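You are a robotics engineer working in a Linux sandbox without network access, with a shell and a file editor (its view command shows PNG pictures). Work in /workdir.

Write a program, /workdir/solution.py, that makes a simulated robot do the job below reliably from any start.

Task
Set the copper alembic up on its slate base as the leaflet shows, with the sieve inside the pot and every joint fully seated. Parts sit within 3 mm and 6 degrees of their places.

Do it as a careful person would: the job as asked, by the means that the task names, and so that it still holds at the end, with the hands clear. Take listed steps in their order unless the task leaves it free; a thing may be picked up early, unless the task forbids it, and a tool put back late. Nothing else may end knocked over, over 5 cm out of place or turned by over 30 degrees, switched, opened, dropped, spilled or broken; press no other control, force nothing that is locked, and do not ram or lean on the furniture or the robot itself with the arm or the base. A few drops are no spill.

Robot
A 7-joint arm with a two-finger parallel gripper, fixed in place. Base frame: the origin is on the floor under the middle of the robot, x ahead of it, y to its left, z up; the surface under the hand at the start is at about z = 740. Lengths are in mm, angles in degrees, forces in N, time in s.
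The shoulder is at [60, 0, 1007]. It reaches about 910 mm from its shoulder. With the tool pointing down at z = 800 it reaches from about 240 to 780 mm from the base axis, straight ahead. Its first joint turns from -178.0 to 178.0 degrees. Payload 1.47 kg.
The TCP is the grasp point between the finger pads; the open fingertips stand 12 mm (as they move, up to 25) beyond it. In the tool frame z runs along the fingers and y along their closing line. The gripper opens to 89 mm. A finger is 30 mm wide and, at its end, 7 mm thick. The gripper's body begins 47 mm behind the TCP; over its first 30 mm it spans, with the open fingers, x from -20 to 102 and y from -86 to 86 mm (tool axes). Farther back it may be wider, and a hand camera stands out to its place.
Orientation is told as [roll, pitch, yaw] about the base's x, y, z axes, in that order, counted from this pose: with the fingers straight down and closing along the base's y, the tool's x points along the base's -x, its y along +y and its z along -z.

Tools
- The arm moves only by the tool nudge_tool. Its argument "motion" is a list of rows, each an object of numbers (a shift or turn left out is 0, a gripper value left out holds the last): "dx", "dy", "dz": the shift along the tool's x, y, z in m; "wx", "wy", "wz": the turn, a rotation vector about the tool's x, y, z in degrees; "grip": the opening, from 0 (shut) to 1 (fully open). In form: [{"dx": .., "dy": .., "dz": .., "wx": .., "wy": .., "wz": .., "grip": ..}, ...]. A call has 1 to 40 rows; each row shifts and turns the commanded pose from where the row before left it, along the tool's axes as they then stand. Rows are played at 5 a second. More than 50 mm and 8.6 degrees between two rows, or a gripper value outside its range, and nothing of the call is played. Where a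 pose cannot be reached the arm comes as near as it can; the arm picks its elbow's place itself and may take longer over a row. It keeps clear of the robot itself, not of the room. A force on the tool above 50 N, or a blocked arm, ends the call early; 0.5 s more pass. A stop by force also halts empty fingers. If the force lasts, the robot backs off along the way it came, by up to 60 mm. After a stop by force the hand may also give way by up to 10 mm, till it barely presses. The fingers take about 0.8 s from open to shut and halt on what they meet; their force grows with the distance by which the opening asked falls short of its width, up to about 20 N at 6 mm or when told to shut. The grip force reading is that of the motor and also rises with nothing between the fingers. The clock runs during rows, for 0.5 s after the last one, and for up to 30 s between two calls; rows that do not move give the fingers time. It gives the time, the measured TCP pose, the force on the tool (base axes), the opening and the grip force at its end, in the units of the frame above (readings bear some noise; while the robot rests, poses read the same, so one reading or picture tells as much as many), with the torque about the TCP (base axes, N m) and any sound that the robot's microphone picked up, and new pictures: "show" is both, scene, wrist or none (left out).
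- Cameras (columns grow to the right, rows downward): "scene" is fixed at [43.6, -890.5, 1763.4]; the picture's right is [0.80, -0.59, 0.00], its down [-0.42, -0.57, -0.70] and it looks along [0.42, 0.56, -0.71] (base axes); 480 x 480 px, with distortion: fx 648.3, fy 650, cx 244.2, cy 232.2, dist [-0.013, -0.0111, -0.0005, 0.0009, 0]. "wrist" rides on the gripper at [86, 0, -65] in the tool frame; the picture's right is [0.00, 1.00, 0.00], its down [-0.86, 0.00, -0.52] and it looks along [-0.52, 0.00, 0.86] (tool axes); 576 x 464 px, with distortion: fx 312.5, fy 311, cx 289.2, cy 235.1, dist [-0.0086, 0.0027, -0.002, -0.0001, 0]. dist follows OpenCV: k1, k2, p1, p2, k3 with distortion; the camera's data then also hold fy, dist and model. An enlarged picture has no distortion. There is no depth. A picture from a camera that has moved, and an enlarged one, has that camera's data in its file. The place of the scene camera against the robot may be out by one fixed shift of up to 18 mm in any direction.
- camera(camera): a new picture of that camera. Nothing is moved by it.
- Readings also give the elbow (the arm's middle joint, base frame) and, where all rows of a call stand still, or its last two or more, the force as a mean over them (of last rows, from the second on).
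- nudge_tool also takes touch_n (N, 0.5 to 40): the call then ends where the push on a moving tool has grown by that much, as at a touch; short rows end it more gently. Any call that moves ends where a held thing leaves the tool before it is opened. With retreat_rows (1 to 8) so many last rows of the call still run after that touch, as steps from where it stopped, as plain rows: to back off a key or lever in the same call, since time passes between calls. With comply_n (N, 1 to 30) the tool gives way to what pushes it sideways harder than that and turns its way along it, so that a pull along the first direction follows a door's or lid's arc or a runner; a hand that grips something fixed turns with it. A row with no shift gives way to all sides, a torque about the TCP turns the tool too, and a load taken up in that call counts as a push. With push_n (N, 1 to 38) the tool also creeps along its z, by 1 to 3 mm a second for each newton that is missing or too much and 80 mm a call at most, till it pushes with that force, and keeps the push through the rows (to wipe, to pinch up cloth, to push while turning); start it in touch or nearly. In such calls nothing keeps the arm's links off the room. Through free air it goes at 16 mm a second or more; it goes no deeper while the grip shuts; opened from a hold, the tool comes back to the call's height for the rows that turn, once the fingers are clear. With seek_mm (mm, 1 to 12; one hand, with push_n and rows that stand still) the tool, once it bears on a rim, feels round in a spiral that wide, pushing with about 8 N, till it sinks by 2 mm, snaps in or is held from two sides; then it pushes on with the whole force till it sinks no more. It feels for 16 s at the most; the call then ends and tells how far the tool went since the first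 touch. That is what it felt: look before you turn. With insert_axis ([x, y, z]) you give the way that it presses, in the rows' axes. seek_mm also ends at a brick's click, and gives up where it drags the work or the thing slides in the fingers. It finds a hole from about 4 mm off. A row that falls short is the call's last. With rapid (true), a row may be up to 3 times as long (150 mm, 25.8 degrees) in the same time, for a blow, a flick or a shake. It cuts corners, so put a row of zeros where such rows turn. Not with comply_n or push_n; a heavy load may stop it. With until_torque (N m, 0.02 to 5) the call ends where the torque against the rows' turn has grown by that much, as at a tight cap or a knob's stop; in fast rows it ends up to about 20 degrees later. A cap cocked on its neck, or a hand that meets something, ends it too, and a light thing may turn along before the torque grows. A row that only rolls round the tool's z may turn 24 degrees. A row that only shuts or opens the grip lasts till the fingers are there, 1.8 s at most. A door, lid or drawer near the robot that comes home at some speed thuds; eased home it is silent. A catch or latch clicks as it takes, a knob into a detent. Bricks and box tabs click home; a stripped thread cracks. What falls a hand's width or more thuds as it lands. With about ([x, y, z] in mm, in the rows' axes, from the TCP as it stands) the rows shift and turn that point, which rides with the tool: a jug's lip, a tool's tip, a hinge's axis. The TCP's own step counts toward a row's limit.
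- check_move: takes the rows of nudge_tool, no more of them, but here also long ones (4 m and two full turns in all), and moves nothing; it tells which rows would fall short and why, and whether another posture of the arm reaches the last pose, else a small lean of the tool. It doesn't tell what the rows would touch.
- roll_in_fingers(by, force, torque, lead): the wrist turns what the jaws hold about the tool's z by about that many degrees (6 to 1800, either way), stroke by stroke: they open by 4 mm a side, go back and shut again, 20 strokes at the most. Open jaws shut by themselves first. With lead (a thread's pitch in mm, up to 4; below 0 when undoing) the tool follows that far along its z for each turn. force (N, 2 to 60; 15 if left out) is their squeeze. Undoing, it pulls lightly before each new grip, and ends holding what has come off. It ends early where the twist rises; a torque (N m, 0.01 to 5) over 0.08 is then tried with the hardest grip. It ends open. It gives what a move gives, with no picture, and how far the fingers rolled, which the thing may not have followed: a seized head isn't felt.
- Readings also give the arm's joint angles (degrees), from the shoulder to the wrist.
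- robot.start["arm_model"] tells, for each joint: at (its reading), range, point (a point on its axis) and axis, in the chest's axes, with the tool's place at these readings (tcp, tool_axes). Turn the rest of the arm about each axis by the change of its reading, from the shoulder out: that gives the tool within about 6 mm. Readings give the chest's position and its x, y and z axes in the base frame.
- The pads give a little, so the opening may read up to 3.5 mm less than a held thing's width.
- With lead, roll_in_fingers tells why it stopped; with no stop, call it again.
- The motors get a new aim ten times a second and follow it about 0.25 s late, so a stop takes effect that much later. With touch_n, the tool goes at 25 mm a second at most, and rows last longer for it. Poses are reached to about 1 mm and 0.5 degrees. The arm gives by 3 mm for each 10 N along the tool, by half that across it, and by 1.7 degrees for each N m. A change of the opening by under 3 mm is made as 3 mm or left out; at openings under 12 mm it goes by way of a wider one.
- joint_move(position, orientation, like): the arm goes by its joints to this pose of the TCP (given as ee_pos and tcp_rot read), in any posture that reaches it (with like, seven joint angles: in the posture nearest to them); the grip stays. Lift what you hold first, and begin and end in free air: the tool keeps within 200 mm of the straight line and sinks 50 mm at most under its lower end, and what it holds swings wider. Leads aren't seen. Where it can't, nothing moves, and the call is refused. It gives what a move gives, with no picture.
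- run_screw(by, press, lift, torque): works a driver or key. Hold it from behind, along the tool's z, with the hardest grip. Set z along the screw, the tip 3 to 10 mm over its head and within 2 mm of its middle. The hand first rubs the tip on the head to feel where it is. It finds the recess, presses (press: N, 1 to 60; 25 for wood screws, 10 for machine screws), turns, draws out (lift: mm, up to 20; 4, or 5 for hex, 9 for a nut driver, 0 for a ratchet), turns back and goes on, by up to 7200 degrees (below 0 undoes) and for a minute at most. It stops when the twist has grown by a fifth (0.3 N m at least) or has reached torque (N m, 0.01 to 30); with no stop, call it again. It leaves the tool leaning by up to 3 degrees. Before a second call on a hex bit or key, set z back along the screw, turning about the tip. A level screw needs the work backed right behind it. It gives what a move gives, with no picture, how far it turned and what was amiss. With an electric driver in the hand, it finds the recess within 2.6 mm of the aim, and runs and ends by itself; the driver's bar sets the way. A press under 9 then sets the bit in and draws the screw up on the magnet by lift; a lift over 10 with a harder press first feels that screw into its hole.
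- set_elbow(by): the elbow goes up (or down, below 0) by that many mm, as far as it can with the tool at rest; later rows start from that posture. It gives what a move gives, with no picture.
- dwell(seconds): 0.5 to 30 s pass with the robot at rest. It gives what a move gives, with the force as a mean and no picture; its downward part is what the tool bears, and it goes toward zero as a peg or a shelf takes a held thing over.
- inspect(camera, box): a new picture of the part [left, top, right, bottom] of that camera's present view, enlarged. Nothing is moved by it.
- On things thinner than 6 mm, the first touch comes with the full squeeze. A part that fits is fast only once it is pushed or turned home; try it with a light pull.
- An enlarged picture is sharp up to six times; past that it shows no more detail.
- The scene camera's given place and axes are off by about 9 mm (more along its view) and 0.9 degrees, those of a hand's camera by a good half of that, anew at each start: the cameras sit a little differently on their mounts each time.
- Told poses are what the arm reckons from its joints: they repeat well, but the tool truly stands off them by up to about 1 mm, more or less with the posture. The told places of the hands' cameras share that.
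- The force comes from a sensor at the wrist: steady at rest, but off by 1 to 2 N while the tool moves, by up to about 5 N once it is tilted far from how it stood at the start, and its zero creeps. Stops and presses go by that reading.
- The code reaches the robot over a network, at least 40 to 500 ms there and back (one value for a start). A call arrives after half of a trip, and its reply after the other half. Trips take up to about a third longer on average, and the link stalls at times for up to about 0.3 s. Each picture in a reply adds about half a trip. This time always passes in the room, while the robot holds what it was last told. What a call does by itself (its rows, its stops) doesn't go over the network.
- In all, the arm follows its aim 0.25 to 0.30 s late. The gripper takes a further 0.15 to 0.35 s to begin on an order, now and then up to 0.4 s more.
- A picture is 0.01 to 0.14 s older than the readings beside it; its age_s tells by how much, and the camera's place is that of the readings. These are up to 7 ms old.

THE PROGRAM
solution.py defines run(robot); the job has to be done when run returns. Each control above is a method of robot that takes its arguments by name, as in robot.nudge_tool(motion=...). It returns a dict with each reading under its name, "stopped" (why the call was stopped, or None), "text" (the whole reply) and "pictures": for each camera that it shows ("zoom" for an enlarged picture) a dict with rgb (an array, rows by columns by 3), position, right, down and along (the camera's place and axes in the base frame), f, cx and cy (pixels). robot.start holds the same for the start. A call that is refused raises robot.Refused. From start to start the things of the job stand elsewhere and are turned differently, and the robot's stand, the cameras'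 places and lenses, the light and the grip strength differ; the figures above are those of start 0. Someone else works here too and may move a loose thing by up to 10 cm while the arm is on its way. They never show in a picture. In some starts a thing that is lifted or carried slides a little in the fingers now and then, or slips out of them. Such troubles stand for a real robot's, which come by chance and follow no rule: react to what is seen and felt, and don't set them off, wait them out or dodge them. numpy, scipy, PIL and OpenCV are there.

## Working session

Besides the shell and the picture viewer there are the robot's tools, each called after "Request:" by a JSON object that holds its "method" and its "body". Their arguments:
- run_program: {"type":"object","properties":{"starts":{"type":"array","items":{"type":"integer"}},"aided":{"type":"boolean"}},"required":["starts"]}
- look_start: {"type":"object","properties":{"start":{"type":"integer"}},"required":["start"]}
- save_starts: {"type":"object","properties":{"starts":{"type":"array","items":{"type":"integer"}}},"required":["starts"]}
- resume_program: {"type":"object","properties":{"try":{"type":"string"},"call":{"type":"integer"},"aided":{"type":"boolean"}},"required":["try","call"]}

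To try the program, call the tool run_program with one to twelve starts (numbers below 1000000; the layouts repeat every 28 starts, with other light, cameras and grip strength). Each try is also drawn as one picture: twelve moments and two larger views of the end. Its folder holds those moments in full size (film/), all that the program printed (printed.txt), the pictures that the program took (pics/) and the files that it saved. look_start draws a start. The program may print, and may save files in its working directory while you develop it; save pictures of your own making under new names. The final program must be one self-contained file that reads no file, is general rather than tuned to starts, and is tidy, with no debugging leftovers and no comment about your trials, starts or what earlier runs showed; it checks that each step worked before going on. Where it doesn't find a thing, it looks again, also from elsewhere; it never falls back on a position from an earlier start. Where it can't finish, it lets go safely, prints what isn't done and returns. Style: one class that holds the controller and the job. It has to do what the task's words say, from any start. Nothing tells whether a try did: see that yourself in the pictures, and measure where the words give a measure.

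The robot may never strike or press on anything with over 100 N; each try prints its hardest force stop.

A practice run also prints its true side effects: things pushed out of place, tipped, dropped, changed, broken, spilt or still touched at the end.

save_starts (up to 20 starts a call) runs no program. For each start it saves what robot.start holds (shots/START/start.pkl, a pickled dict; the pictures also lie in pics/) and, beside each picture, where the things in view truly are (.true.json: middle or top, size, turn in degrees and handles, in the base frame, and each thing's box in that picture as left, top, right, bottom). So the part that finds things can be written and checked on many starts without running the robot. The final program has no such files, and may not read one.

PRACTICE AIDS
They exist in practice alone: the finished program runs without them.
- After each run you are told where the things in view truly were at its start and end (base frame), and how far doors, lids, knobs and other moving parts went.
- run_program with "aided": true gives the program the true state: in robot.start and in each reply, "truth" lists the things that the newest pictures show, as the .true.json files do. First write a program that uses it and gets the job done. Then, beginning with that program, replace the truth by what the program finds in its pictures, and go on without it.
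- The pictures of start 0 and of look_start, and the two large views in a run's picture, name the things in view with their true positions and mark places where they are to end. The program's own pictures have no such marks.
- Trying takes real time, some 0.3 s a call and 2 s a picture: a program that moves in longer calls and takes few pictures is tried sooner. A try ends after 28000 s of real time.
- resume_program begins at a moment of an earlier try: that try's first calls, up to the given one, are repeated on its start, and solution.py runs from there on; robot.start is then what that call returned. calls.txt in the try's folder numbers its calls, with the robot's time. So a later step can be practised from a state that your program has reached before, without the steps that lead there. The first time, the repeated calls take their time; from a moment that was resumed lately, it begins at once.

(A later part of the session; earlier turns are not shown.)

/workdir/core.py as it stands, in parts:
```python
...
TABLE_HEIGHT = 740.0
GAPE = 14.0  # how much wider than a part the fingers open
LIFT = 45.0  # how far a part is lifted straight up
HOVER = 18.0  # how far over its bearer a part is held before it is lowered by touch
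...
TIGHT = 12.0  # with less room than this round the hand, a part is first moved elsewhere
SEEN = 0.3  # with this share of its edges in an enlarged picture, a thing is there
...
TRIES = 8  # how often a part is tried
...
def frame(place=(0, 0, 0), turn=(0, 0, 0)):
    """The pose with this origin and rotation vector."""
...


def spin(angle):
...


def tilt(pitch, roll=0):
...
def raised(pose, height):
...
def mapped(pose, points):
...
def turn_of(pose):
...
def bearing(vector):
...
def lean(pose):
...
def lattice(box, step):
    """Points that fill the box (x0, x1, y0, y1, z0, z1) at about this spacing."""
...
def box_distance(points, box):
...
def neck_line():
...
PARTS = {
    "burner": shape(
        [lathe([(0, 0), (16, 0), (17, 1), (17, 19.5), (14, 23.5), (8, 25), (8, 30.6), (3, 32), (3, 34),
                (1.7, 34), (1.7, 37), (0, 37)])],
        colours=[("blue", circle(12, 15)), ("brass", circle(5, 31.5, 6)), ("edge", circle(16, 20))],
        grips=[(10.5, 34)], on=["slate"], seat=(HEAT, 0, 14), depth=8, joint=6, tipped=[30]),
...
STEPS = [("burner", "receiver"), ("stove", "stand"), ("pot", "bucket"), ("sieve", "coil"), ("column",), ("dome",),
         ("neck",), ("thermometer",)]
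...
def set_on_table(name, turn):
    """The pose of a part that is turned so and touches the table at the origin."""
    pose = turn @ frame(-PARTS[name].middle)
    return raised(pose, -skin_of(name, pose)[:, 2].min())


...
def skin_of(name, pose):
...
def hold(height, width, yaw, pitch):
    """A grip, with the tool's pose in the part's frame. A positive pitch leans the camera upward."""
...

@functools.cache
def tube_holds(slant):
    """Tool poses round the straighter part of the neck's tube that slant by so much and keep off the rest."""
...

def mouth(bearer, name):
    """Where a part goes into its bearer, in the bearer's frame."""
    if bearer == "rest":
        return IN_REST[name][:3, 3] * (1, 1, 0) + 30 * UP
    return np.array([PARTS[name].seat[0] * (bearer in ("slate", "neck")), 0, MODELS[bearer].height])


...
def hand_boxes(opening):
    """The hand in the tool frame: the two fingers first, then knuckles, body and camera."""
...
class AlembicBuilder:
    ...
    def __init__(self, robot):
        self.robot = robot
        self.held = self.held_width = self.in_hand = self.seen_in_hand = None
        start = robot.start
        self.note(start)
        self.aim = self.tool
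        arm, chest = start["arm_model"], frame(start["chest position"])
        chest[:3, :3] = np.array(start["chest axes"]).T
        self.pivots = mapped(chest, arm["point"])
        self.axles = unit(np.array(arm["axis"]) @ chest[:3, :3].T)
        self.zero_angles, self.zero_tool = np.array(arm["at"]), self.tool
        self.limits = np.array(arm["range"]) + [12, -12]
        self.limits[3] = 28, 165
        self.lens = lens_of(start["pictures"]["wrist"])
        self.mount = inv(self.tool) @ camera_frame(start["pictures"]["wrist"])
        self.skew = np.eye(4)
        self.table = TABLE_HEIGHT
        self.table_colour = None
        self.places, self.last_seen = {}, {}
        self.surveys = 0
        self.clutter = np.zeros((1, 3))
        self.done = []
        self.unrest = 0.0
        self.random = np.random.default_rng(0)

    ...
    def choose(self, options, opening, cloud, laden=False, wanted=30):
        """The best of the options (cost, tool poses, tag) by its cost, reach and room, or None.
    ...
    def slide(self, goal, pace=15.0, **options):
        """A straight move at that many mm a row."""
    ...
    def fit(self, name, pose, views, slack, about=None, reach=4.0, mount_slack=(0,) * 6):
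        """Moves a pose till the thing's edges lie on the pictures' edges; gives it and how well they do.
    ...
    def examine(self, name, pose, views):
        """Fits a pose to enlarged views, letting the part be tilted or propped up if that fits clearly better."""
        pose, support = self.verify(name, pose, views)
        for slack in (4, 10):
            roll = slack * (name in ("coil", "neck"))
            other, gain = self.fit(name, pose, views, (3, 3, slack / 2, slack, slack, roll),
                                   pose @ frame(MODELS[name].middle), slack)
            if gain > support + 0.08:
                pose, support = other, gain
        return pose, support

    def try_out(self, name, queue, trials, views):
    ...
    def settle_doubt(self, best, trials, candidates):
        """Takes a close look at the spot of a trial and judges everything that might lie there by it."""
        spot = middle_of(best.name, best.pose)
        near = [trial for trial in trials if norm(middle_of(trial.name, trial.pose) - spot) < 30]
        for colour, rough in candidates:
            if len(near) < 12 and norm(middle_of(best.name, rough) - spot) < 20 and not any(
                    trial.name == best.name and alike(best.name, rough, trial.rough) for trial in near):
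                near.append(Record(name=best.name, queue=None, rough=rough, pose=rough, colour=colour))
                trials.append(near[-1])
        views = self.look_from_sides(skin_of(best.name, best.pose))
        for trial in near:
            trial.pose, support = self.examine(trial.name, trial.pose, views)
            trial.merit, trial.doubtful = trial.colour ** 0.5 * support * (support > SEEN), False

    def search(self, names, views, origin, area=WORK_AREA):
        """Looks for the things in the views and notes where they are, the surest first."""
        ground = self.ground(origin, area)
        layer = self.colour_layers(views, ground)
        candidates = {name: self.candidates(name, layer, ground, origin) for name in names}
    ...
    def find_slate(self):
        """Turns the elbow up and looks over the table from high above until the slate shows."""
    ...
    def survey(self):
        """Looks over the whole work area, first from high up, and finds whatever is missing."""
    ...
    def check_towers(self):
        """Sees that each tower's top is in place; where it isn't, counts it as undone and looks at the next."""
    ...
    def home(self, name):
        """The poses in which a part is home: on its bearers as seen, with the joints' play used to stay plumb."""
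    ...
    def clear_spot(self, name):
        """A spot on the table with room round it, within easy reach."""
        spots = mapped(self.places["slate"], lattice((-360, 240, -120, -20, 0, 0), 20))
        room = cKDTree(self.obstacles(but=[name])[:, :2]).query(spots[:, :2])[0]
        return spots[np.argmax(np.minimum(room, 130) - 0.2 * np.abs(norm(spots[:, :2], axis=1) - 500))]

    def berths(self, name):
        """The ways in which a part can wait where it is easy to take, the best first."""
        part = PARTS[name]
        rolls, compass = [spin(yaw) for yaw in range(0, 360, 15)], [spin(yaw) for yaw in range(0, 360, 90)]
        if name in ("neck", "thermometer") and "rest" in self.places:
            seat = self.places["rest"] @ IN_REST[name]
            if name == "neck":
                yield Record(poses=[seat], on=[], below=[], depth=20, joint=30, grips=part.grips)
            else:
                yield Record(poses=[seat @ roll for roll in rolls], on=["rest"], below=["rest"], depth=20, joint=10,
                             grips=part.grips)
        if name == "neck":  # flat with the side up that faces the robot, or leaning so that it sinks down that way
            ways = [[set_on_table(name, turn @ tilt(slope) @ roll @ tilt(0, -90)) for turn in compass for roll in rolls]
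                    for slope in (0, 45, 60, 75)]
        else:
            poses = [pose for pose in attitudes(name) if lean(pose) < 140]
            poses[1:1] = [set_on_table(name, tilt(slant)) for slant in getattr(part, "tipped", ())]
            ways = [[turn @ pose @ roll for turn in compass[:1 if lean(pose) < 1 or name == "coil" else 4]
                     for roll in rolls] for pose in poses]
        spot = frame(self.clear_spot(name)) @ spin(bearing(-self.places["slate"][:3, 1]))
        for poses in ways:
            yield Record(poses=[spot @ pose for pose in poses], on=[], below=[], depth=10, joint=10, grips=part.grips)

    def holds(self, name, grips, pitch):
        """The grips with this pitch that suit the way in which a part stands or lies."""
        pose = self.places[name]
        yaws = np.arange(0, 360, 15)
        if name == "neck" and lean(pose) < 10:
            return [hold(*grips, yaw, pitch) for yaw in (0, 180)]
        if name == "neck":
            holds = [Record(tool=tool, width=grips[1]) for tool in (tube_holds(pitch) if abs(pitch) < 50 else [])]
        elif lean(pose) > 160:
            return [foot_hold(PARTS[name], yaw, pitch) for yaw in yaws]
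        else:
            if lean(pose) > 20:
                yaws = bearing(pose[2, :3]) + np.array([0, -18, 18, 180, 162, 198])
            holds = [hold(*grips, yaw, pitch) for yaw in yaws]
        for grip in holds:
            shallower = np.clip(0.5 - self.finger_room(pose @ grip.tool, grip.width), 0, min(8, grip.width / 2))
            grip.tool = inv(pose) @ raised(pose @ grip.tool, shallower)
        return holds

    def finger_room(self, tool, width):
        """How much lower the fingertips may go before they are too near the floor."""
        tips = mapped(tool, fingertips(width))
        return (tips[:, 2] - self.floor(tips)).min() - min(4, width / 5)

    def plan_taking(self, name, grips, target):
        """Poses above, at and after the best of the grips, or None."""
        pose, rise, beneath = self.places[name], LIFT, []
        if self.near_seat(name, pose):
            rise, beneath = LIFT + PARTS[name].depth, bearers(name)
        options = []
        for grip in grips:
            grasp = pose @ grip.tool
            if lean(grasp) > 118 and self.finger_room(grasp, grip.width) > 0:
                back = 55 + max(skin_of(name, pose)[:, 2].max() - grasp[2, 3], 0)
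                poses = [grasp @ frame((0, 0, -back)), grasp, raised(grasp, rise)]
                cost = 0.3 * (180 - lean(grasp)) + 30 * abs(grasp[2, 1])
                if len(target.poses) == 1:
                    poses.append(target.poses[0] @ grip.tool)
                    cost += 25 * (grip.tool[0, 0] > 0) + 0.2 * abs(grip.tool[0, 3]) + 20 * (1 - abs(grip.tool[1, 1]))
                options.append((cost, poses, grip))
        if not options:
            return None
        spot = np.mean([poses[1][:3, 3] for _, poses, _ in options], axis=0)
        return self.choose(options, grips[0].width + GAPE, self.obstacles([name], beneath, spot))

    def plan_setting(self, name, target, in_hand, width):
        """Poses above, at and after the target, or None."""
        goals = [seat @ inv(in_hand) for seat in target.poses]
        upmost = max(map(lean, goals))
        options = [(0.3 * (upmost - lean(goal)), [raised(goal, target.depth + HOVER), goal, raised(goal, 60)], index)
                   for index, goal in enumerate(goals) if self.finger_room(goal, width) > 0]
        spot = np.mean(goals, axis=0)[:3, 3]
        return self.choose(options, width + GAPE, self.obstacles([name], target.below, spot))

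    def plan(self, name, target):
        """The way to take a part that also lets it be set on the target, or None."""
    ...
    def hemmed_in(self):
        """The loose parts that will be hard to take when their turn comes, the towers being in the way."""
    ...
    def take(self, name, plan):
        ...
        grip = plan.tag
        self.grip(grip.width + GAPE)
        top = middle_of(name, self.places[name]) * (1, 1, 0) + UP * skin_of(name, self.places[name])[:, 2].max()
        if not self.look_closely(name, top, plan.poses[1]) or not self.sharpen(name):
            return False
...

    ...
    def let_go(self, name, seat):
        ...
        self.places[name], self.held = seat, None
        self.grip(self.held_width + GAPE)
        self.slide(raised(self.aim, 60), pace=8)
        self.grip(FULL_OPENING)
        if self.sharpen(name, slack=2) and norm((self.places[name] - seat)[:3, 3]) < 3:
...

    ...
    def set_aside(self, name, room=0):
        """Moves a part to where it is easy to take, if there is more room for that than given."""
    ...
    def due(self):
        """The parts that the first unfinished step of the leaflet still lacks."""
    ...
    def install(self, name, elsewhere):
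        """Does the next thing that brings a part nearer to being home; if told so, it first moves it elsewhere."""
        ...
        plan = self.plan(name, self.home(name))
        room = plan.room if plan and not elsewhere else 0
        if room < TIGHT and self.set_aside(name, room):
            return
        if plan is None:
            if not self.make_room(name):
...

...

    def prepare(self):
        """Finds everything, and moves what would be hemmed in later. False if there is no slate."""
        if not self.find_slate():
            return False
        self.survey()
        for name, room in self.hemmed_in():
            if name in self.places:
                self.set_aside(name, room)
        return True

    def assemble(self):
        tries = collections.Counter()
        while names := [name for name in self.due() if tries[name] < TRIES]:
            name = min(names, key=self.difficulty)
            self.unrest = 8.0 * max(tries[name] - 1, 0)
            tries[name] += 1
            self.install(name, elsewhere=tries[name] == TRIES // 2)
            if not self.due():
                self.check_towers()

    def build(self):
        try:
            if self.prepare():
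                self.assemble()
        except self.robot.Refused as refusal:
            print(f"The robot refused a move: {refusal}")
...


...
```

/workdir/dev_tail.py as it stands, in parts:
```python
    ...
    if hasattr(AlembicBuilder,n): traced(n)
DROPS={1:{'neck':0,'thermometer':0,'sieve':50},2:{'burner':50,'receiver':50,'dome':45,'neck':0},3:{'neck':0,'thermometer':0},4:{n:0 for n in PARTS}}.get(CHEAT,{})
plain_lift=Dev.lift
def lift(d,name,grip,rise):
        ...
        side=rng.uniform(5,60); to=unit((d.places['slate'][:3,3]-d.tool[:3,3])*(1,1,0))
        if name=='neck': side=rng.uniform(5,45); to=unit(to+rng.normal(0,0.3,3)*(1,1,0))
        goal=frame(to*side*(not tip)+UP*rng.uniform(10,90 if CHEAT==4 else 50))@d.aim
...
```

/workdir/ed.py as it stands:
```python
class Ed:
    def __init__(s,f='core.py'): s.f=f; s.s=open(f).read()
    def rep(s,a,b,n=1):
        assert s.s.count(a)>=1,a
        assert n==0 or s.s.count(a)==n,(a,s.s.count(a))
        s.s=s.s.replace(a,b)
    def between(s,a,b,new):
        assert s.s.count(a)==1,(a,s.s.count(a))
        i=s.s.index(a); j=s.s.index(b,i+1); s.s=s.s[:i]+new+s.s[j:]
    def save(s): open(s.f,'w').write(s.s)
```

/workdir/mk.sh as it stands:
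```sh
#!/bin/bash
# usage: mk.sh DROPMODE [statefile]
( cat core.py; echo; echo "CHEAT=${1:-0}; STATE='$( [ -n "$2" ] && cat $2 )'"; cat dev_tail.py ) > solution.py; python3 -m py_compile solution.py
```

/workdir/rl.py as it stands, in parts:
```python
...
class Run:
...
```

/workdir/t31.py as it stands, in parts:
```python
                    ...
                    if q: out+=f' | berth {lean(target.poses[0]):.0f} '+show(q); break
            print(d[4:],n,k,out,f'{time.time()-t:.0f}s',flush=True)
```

View /workdir/tmp/m.png

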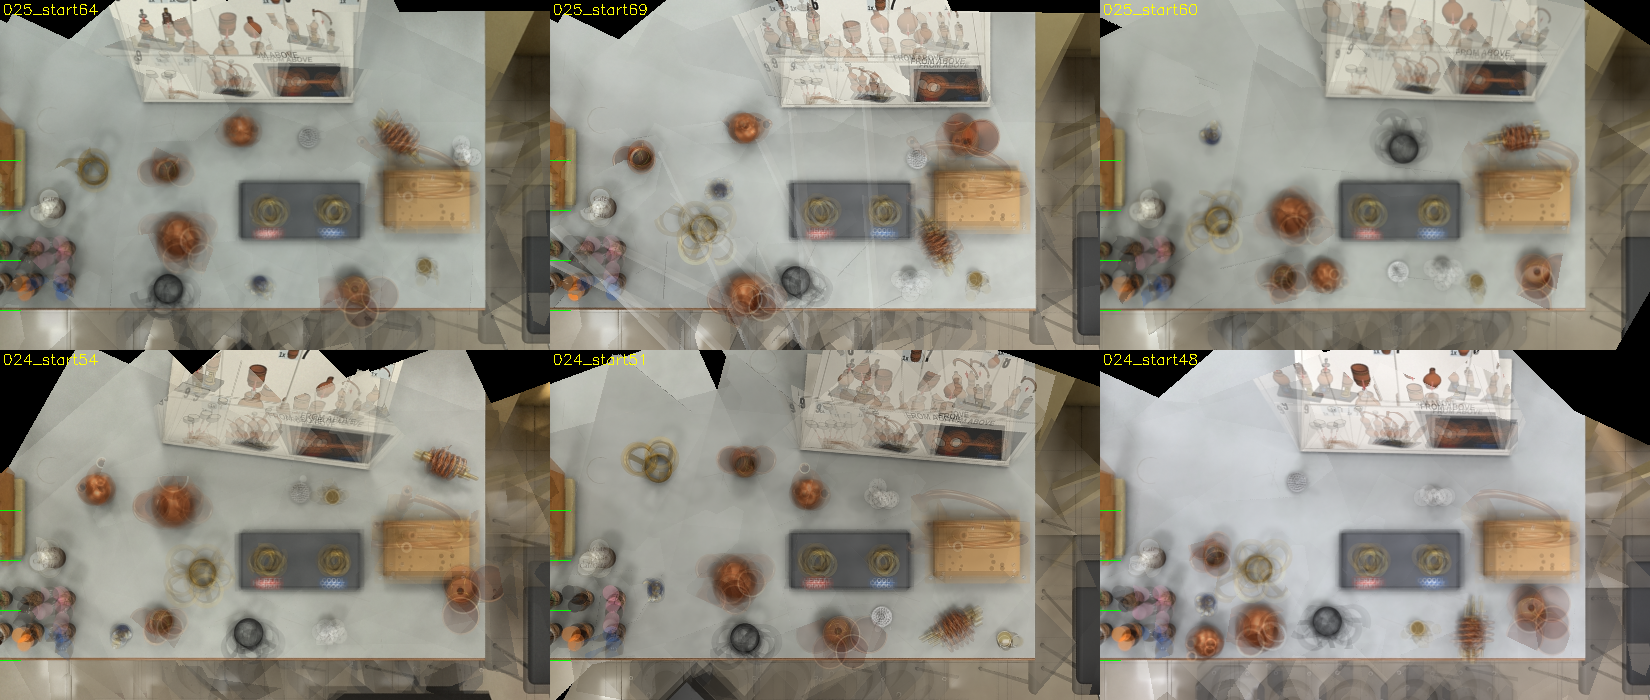

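```bash
cd /workdir && cat > e4.py <<'E'
from ed import Ed
e=Ed()
e.between('''@functools.cache
def tube_holds(slant):''','''def mouth(bearer, name):''','''def tube_holds(pose, slant):
    """Grips round the straighter part of the neck's tube that slant along it by so much and keep off the rest."""
    line, skin, holds = neck_line(), PARTS["neck"].skin, []
    for point, along in zip(line[30:71:8], np.gradient(line, axis=0)[30:71:8]):
        others = skin[norm(skin - point, axis=1) > 14]
        for way, roll in itertools.product((along, -along), range(-60, 61, 15)):
            axis = frame(point, (0, np.degrees(np.arctan2(way[0], way[2])), 0))
            yaw = bearing((pose @ axis)[2, :3]) + roll + 180 * (slant < 0)
            grip = hold(abs(slant) / 3 - 15, 10, yaw, np.copysign(90 + abs(slant), slant))
            grip.tool = axis @ grip.tool
            local = mapped(inv(grip.tool), others)
            if min(box_distance(local, box).min() for box in hand_boxes(10 + GAPE)) > 2.5:
                holds.append(grip)
    return holds


def drawn_off(tool, seat):
    """Where the open hand goes from a part: up if that stands, else back, so that it is free to sink down."""
    return raised(tool, 60) if lean(seat) < 20 else tool @ frame((0, 0, -90))


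''')
e.rep('''            holds = [Record(tool=tool, width=grips[1]) for tool in (tube_holds(pitch) if abs(pitch) < 50 else [])]
''','''            holds = tube_holds(pose, pitch) if abs(pitch) < 50 else []
''')
e.rep("np.array([0, -18, 18, 180, 162, 198])","np.array([0, -18, 18, -36, 36, 180, 162, 198, 144, 216])")
e.rep("shallower = np.clip(0.5 - self.finger_room(pose @ grip.tool, grip.width), 0, min(8, grip.width / 2))",
      "shallower = np.clip(0.3 - self.finger_room(pose @ grip.tool, grip.width), 0, min(8, 0.7 * grip.width))")
e.rep("min() - min(4, width / 5)","min() - min(4, width / 6)")
e.rep('''        options = [(0.3 * (upmost - lean(goal)), [raised(goal, target.depth + HOVER), goal, raised(goal, 60)], index)
                   for index, goal in enumerate(goals) if self.finger_room(goal, width) > 0]
''','''        options = [(0.3 * (upmost - lean(goal)),
                    [raised(goal, target.depth + HOVER), goal, drawn_off(goal, target.poses[index])], index)
                   for index, goal in enumerate(goals) if self.finger_room(goal, width) > 0]
''')
e.rep("        self.slide(raised(self.aim, 60), pace=8)\n","        self.slide(drawn_off(self.aim, seat), pace=8)\n")
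e.rep('''        spots = mapped(self.places["slate"], lattice((-360, 240, -120, -20, 0, 0), 20))
''','''        front = -40 if name == "neck" else -120
        spots = mapped(self.places["slate"], lattice((-360, 240, front, front + 100, 0, 0), 20))
''')
e.rep('''        """The ways in which a part can wait where it is easy to take, the best first."""''',
      '''        """The ways in which a part can wait where it is easy to take, the best first; the last is as it lies."""''')
e.rep('''        spot = frame(self.clear_spot(name)) @ spin(bearing(-self.places["slate"][:3, 1]))
''','''        present = self.places[name] if name in self.places else self.tool @ self.in_hand
        ways.append([set_on_table(name, roll @ frame(turn=turn_of(present))) for roll in rolls])
        spot = frame(self.clear_spot(name)) @ spin(bearing(-self.places["slate"][:3, 1]))
''')
e.rep('''    pose = turn @ frame(-PARTS[name].middle)
''','''    pose = turn @ frame(-PARTS[name].middle)
''')
# gape
s=open('core.py').read()
for a,b in [("self.choose(options, grips[0].width + GAPE,","self.choose(options, grips[0].width + self.gape,"),
 ("self.choose(options, width + GAPE,","self.choose(options, width + self.gape,"),
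 ("        self.grip(grip.width + GAPE)\n        top","        self.grip(grip.width + self.gape)\n        top"),
 ("                self.grip(grip.width + GAPE)\n","                self.grip(grip.width + self.gape)\n"),
 ("        self.grip(self.held_width + GAPE)\n        self.slide(drawn","        self.grip(self.held_width + self.gape)\n        self.slide(drawn"),
 ("        self.unrest = 0.0\n","        self.unrest, self.gape = 0.0, GAPE\n"),
 ("GAPE = 14.0  # how much wider than a part the fingers open\n","GAPE, NARROW_GAPE = 14.0, 8.0  # how much wider than a part the fingers open\n")]:
    e.rep(a,b)
e.rep('''        room = plan.room if plan and not elsewhere else 0
        if room < TIGHT and self.set_aside(name, room):
            return
''','''        room = plan.room if plan and not elsewhere else 0
        if room < TIGHT and not (plan and name == "neck") and self.set_aside(name, room):
            return
''')
e.between('''    def prepare(self):''','''    def build(self):''','''    def prepare(self):
        """Finds everything. False if there is no slate."""
        if not self.find_slate():
            return False
        self.survey()
        return True

    def assemble(self):
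        """Goes through the steps; before each part it moves what would be hemmed in later."""
        tries, moves = collections.Counter(), collections.Counter()
        while self.due() and min(tries[name] for name in self.due()) < TRIES:
            self.unrest, self.gape = 0.0, GAPE
            for name, room in self.hemmed_in():
                if name in self.places and moves[name] < 3:
                    moves[name] += self.set_aside(name, room)
            name = min((name for name in self.due() if tries[name] < TRIES), key=self.difficulty, default=None)
            if name:
                self.unrest = 8.0 * max(tries[name] - 1, 0)
                self.gape = NARROW_GAPE if tries[name] % 3 == 2 else GAPE
                tries[name] += 1
                self.install(name, elsewhere=tries[name] == TRIES // 2)
            if not self.due():
                self.check_towers()

''')
# sunk poses
e.rep('''            if gain > support + 0.08:
                pose, support = other, gain
        return pose, support
''','''            if gain > support + 0.08 and self.sunk(name, other) < 3:
                pose, support = other, gain
        return raised(pose, self.sunk(name, pose)), support

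    def sunk(self, name, pose):
        """How far a pose puts a thing into the table."""
        return max(self.table - skin_of(name, pose)[:, 2].min(), 0)

    def propped(self, name, spot, views):
        """The pose of any attitude near the spot that enlarged views bear out best, and its support."""
        middle, found = frame(PARTS[name].middle), []
        for slant in range(0, 181, 30):
            for yaw in np.linspace(0, 360, int(11 * np.sin(np.radians(slant))) + 1, endpoint=False):
                about = frame(spot) @ spin(yaw) @ tilt(slant)
                found.append(self.fit(name, about @ inv(middle), views, (5, 5, 5, 12, 12, 0), about, 10))
        found.sort(key=lambda fitted: -fitted[1])
        return max((self.examine(name, pose, views) for pose, _ in found[:5]), key=lambda fitted: fitted[1])
''')
e.rep('''            trial.merit, trial.doubtful = trial.colour ** 0.5 * support * (support > SEEN), False
''','''            trial.merit, trial.doubtful = trial.colour ** 0.5 * support * (support > SEEN), False
        if best.name in self.last_seen and best.name != "neck" and max(trial.merit for trial in near) < 0.33:
            pose, support = self.propped(best.name, spot, views)
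            if support > 0.56:
                best.pose, best.merit = pose, best.colour ** 0.5 * support
''')
e.save()
E
PYTHONPATH=. python3 e4.py && awk 'length>120{print FILENAME":"FNR": "$0}' core.py; grep -n "GAPE" core.py; OMP_NUM_THREADS=1 python3 t45.py 64:neck 69:neck 76:thermometer 60:coil 63:bucket
```

```text
22:GAPE, NARROW_GAPE = 14.0, 8.0  # how much wider than a part the fingers open
392:            if min(box_distance(local, box).min() for box in hand_boxes(10 + GAPE)) > 2.5:
428:    return np.vstack([lattice(box, 1e3) for box in hand_boxes(width + GAPE)[:2] + hand_boxes(width)[:2]])
529:        self.unrest, self.gape = 0.0, GAPE
1498:            self.grip(self.held_width + GAPE)
1574:            self.unrest, self.gape = 0.0, GAPE
1581:                self.gape = NARROW_GAPE if tries[name] % 3 == 2 else GAPE
== 64:neck [-254. -125.    8.] [[-1.0, -0.3, -0.1], [-0.1, 0.1, 1.0], [-0.3, 1.0, -0.1]] clutter 2033 clear [-260.  -40.    0.] robot [ -41. -560. -740.]
0 [((60, 10), 105, 'lean0 r32 c1', ['None', 'None', 'None', 'None', 'None', 'lean0 r34 c0'])]
12 [((60, 10), 108, 'lean10 r32 c5', ['None', 'None', 'None', 'None', 'None', 'lean10 r33 c1'])]
-12 [((60, 10), 103, 'lean9 r32 c5', ['None', 'None', 'None', 'None', 'lean97 r25 c18', 'lean9 r33 c1'])]
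24 [((60, 10), 106, 'lean22 r30 c9', ['None', 'None', 'None', 'None', 'None', 'lean22 r30 c1'])]
-24 [((60, 10), 99, 'lean21 r30 c10', ['None', 'None', 'None', 'lean97 r5 c72', 'lean86 r82 c13', 'lean21 r32 c3'])]
36 [((60, 10), 101, 'lean36 r27 c14', ['None', 'None', 'None', 'None', 'None', 'lean36 r28 c4'])]
-36 [((60, 10), 97, 'lean33 r26 c16', ['None', 'None', 'None', 'lean89 r56 c14', 'lean75 r104 c12', 'lean33 r28 c5'])]
48 [((60, 10), 83, 'lean45 r24 c27', ['None', 'None', 'None', 'lean73 r23 c12', 'lean59 r101 c7', 'lean45 r25 c6'])]
== 69:neck [146. 129.   9.] [[0.0, 1.0, -0.1], [0.1, -0.1, -1.0], [-1.0, 0.0, -0.1]] clutter 1798 clear [-260.  -40.    0.] robot [ -41. -559. -740.]
0 [((60, 10), 107, 'lean0 r29 c7', ['None', 'lean8 r32 c0', 'lean45 r28 c6', 'lean56 r27 c8', 'lean80 r39 c12', 'lean0 r32 c0'])]
12 [((60, 10), 108, 'lean12 r15 c23', ['None', 'lean14 r31 c1', 'lean31 r46 c3', 'lean47 r70 c6', 'lean64 r31 c7', 'lean12 r32 c1'])]
-12 [((60, 10), 103, 'lean13 r15 c26', ['None', 'lean14 r31 c1', 'lean36 r58 c7', 'lean50 r89 c10', 'lean68 r75 c11', 'lean13 r31 c1'])]
24 [((60, 10), 106, 'lean26 r12 c39', ['None', 'lean25 r29 c2', 'lean20 r74 c2', 'lean36 r33 c3', 'lean78 r22 c19', 'lean26 r29 c2'])]
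-24 [((60, 10), 100, 'lean26 r12 c36', ['None', 'lean25 r29 c2', 'lean20 r74 c3', 'lean37 r78 c8', 'lean55 r68 c10', 'lean26 r29 c2'])]
== 76:thermometer [-9. 83. 17.] [[-1.0, -0.0, -0.0], [-0.0, 1.0, 0.0], [0.0, -0.0, -1.0]] clutter 2069 clear [-240. -120.    0.] robot [-191. -659. -740.]
== 60:coil [268. 103.  24.] [[-0.0, 0.8, -0.6], [-0.0, 0.6, 0.8], [1.0, 0.1, -0.0]] clutter 2112 clear [-320.  -20.    0.] robot [ -89. -510. -740.]
== 63:bucket [191. 305.  24.] [[0.0, -0.0, -1.0], [0.8, 0.6, 0.0], [0.6, -0.8, 0.0]] clutter 2105 clear [ 240. -100.    0.] robot [  10. -560. -740.]
```

```bash
cd /workdir && cat > t50.py <<'E'
"""offline planning for the flat neck at the clear spot, both sides up"""
import sys,time
from rl import *
rng=np.random.default_rng(0)
ORDER=list(itertools.chain(*STEPS))
def show(p): return 'None' if not p else f'l{180-lean(p.poses[1]):.0f}/r{p.room:.0f}/c{p.cost:.0f}'
for d in sys.argv[1:]:
    r=Run('runs/'+d); b=r.b; b.held=None; n='neck'
    first=[l for l in r.L if l['stack'] and l['stack'][0][0] in('install','take')][0]['places']
    b.places=dict(first); b.done=[]
    for m in ORDER[:ORDER.index(n)]: b.places[m]=b.home(m).poses[0]; b.done.append(m)
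    sl=first['slate']; out=[]; t=time.time()
    for side in (-97,97):
        for yaw in (0,90,180,270):
            p=frame(b.clear_spot(n))@spin(bearing(sl[:3,0])+yaw)@set_on_table(n,tilt(0,side)); b.places[n]=p
            q=b.plan(n,b.home(n)); s=show(q)
            if not q:
                for k,target in enumerate(b.berths(n)):
                    q=b.plan(n,target)
                    if q: s=f'b{k}:'+show(q); break
            out.append(s)
    print(d[4:],np.round(sl[:2,3]),round(bearing(sl[:3,0])),' '.join(out),f'{time.time()-t:.0f}s',flush=True)
E
export OMP_NUM_THREADS=1; (timeout 560 python3 t50.py 024_start42 024_start44 024_start46 024_start47 024_start48 024_start51 > tmp/b1.txt 2>&1 &) ; timeout 560 python3 t50.py 024_start54 024_start55 024_start56 024_start58 024_start59 025_start60 > tmp/b2.txt 2>&1; sleep 5; cat tmp/b1.txt tmp/b2.txt
```

```text
start42 [560.  60.] -90 l2/r25/c45 l16/r27/c52 l16/r31/c59 l2/r25/c47 b3:l37/r12/c58 b3:l19/r32/c56 b3:l31/r29/c26 b3:l43/r25/c26 42s
start44 [460. 261.] -45 l10/r30/c37 l4/r32/c42 l10/r30/c45 l27/r21/c65 l53/r17/c112 l54/r17/c98 b3:l31/r29/c26 b3:l33/r27/c41 28s
start46 [459. 403.] -45 l15/r27/c44 l15/r24/c46 l15/r24/c56 l15/r24/c53 b3:l37/r12/c60 b3:l37/r12/c67 b3:l31/r29/c27 b3:l33/r27/c38 44s
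start47 [388. 402.] -45 l15/r25/c44 l15/r27/c40 l15/r28/c52 l15/r24/c50 b3:l37/r12/c56 b4:l7/r34/c18 b3:l31/r29/c24 b3:l43/r25/c25 49s
start48 [601. 333.] -45 l3/r30/c26 l28/r25/c79 l3/r30/c37 l23/r30/c41 b3:l37/r12/c57 b3:l37/r12/c67 b3:l31/r29/c28 b3:l31/r29/c34 41s
start54 [461. 259.] -90 l3/r30/c39 l10/r30/c37 l3/r30/c48 l3/r30/c40 l36/r8/c124 b0:l54/r5/c185 b3:l34/r23/c37 b3:l43/r25/c27 29s
start55 [494. 297.] -45 l10/r30/c36 l17/r28/c47 l10/r30/c41 l28/r25/c59 l54/r6/c192 l54/r6/c189 b3:l31/r29/c28 b3:l33/r26/c52 27s
start56 [ 609. -190.] -90 l3/r30/c36 l15/r28/c40 l10/r30/c35 l35/r27/c49 b4:l37/r26/c24 b3:l31/r29/c21 b3:l31/r29/c24 b3:l31/r29/c22 46s
start58 [424. 368.] -45 l18/r19/c50 l15/r24/c46 l34/r27/c51 l15/r24/c51 b3:l37/r12/c58 b3:l19/r32/c57 b3:l31/r29/c25 b3:l33/r27/c37 46s
start59 [424. 369.] -45 l18/r19/c51 l15/r24/c48 l15/r28/c54 l15/r24/c52 b3:l37/r12/c59 b3:l19/r32/c58 b3:l31/r29/c26 b3:l33/r27/c37 45s
start60 [510. -90.] -90 l28/r25/c62 l27/r21/c66 l22/r30/c50 l28/r25/c62 l41/r23/c88 l41/r23/c86 l39/r3/c161 l41/r23/c92 15s
```

```bash
cd /workdir && sed -i "s/if name=='neck': side=rng.uniform(5,45)/if name=='neck': side=rng.uniform(25,70)/; s/to=unit(to+rng.normal(0,0.3,3)\*(1,1,0))/to=unit(0.5*to+rng.normal(0,0.6,3)*(1,1,0))/; s/3:{'neck':0,'thermometer':0}/3:{'neck':0,'thermometer':0,'coil':0}/" dev_tail.py && grep -n "side=" dev_tail.py | cut -c1-170 && ./mk.sh 3
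```

```text
111:        side=rng.uniform(5,60); to=unit((d.places['slate'][:3,3]-d.tool[:3,3])*(1,1,0))
112:        if name=='neck': side=rng.uniform(25,70); to=unit(0.5*to+rng.normal(0,0.6,3)*(1,1,0))
```

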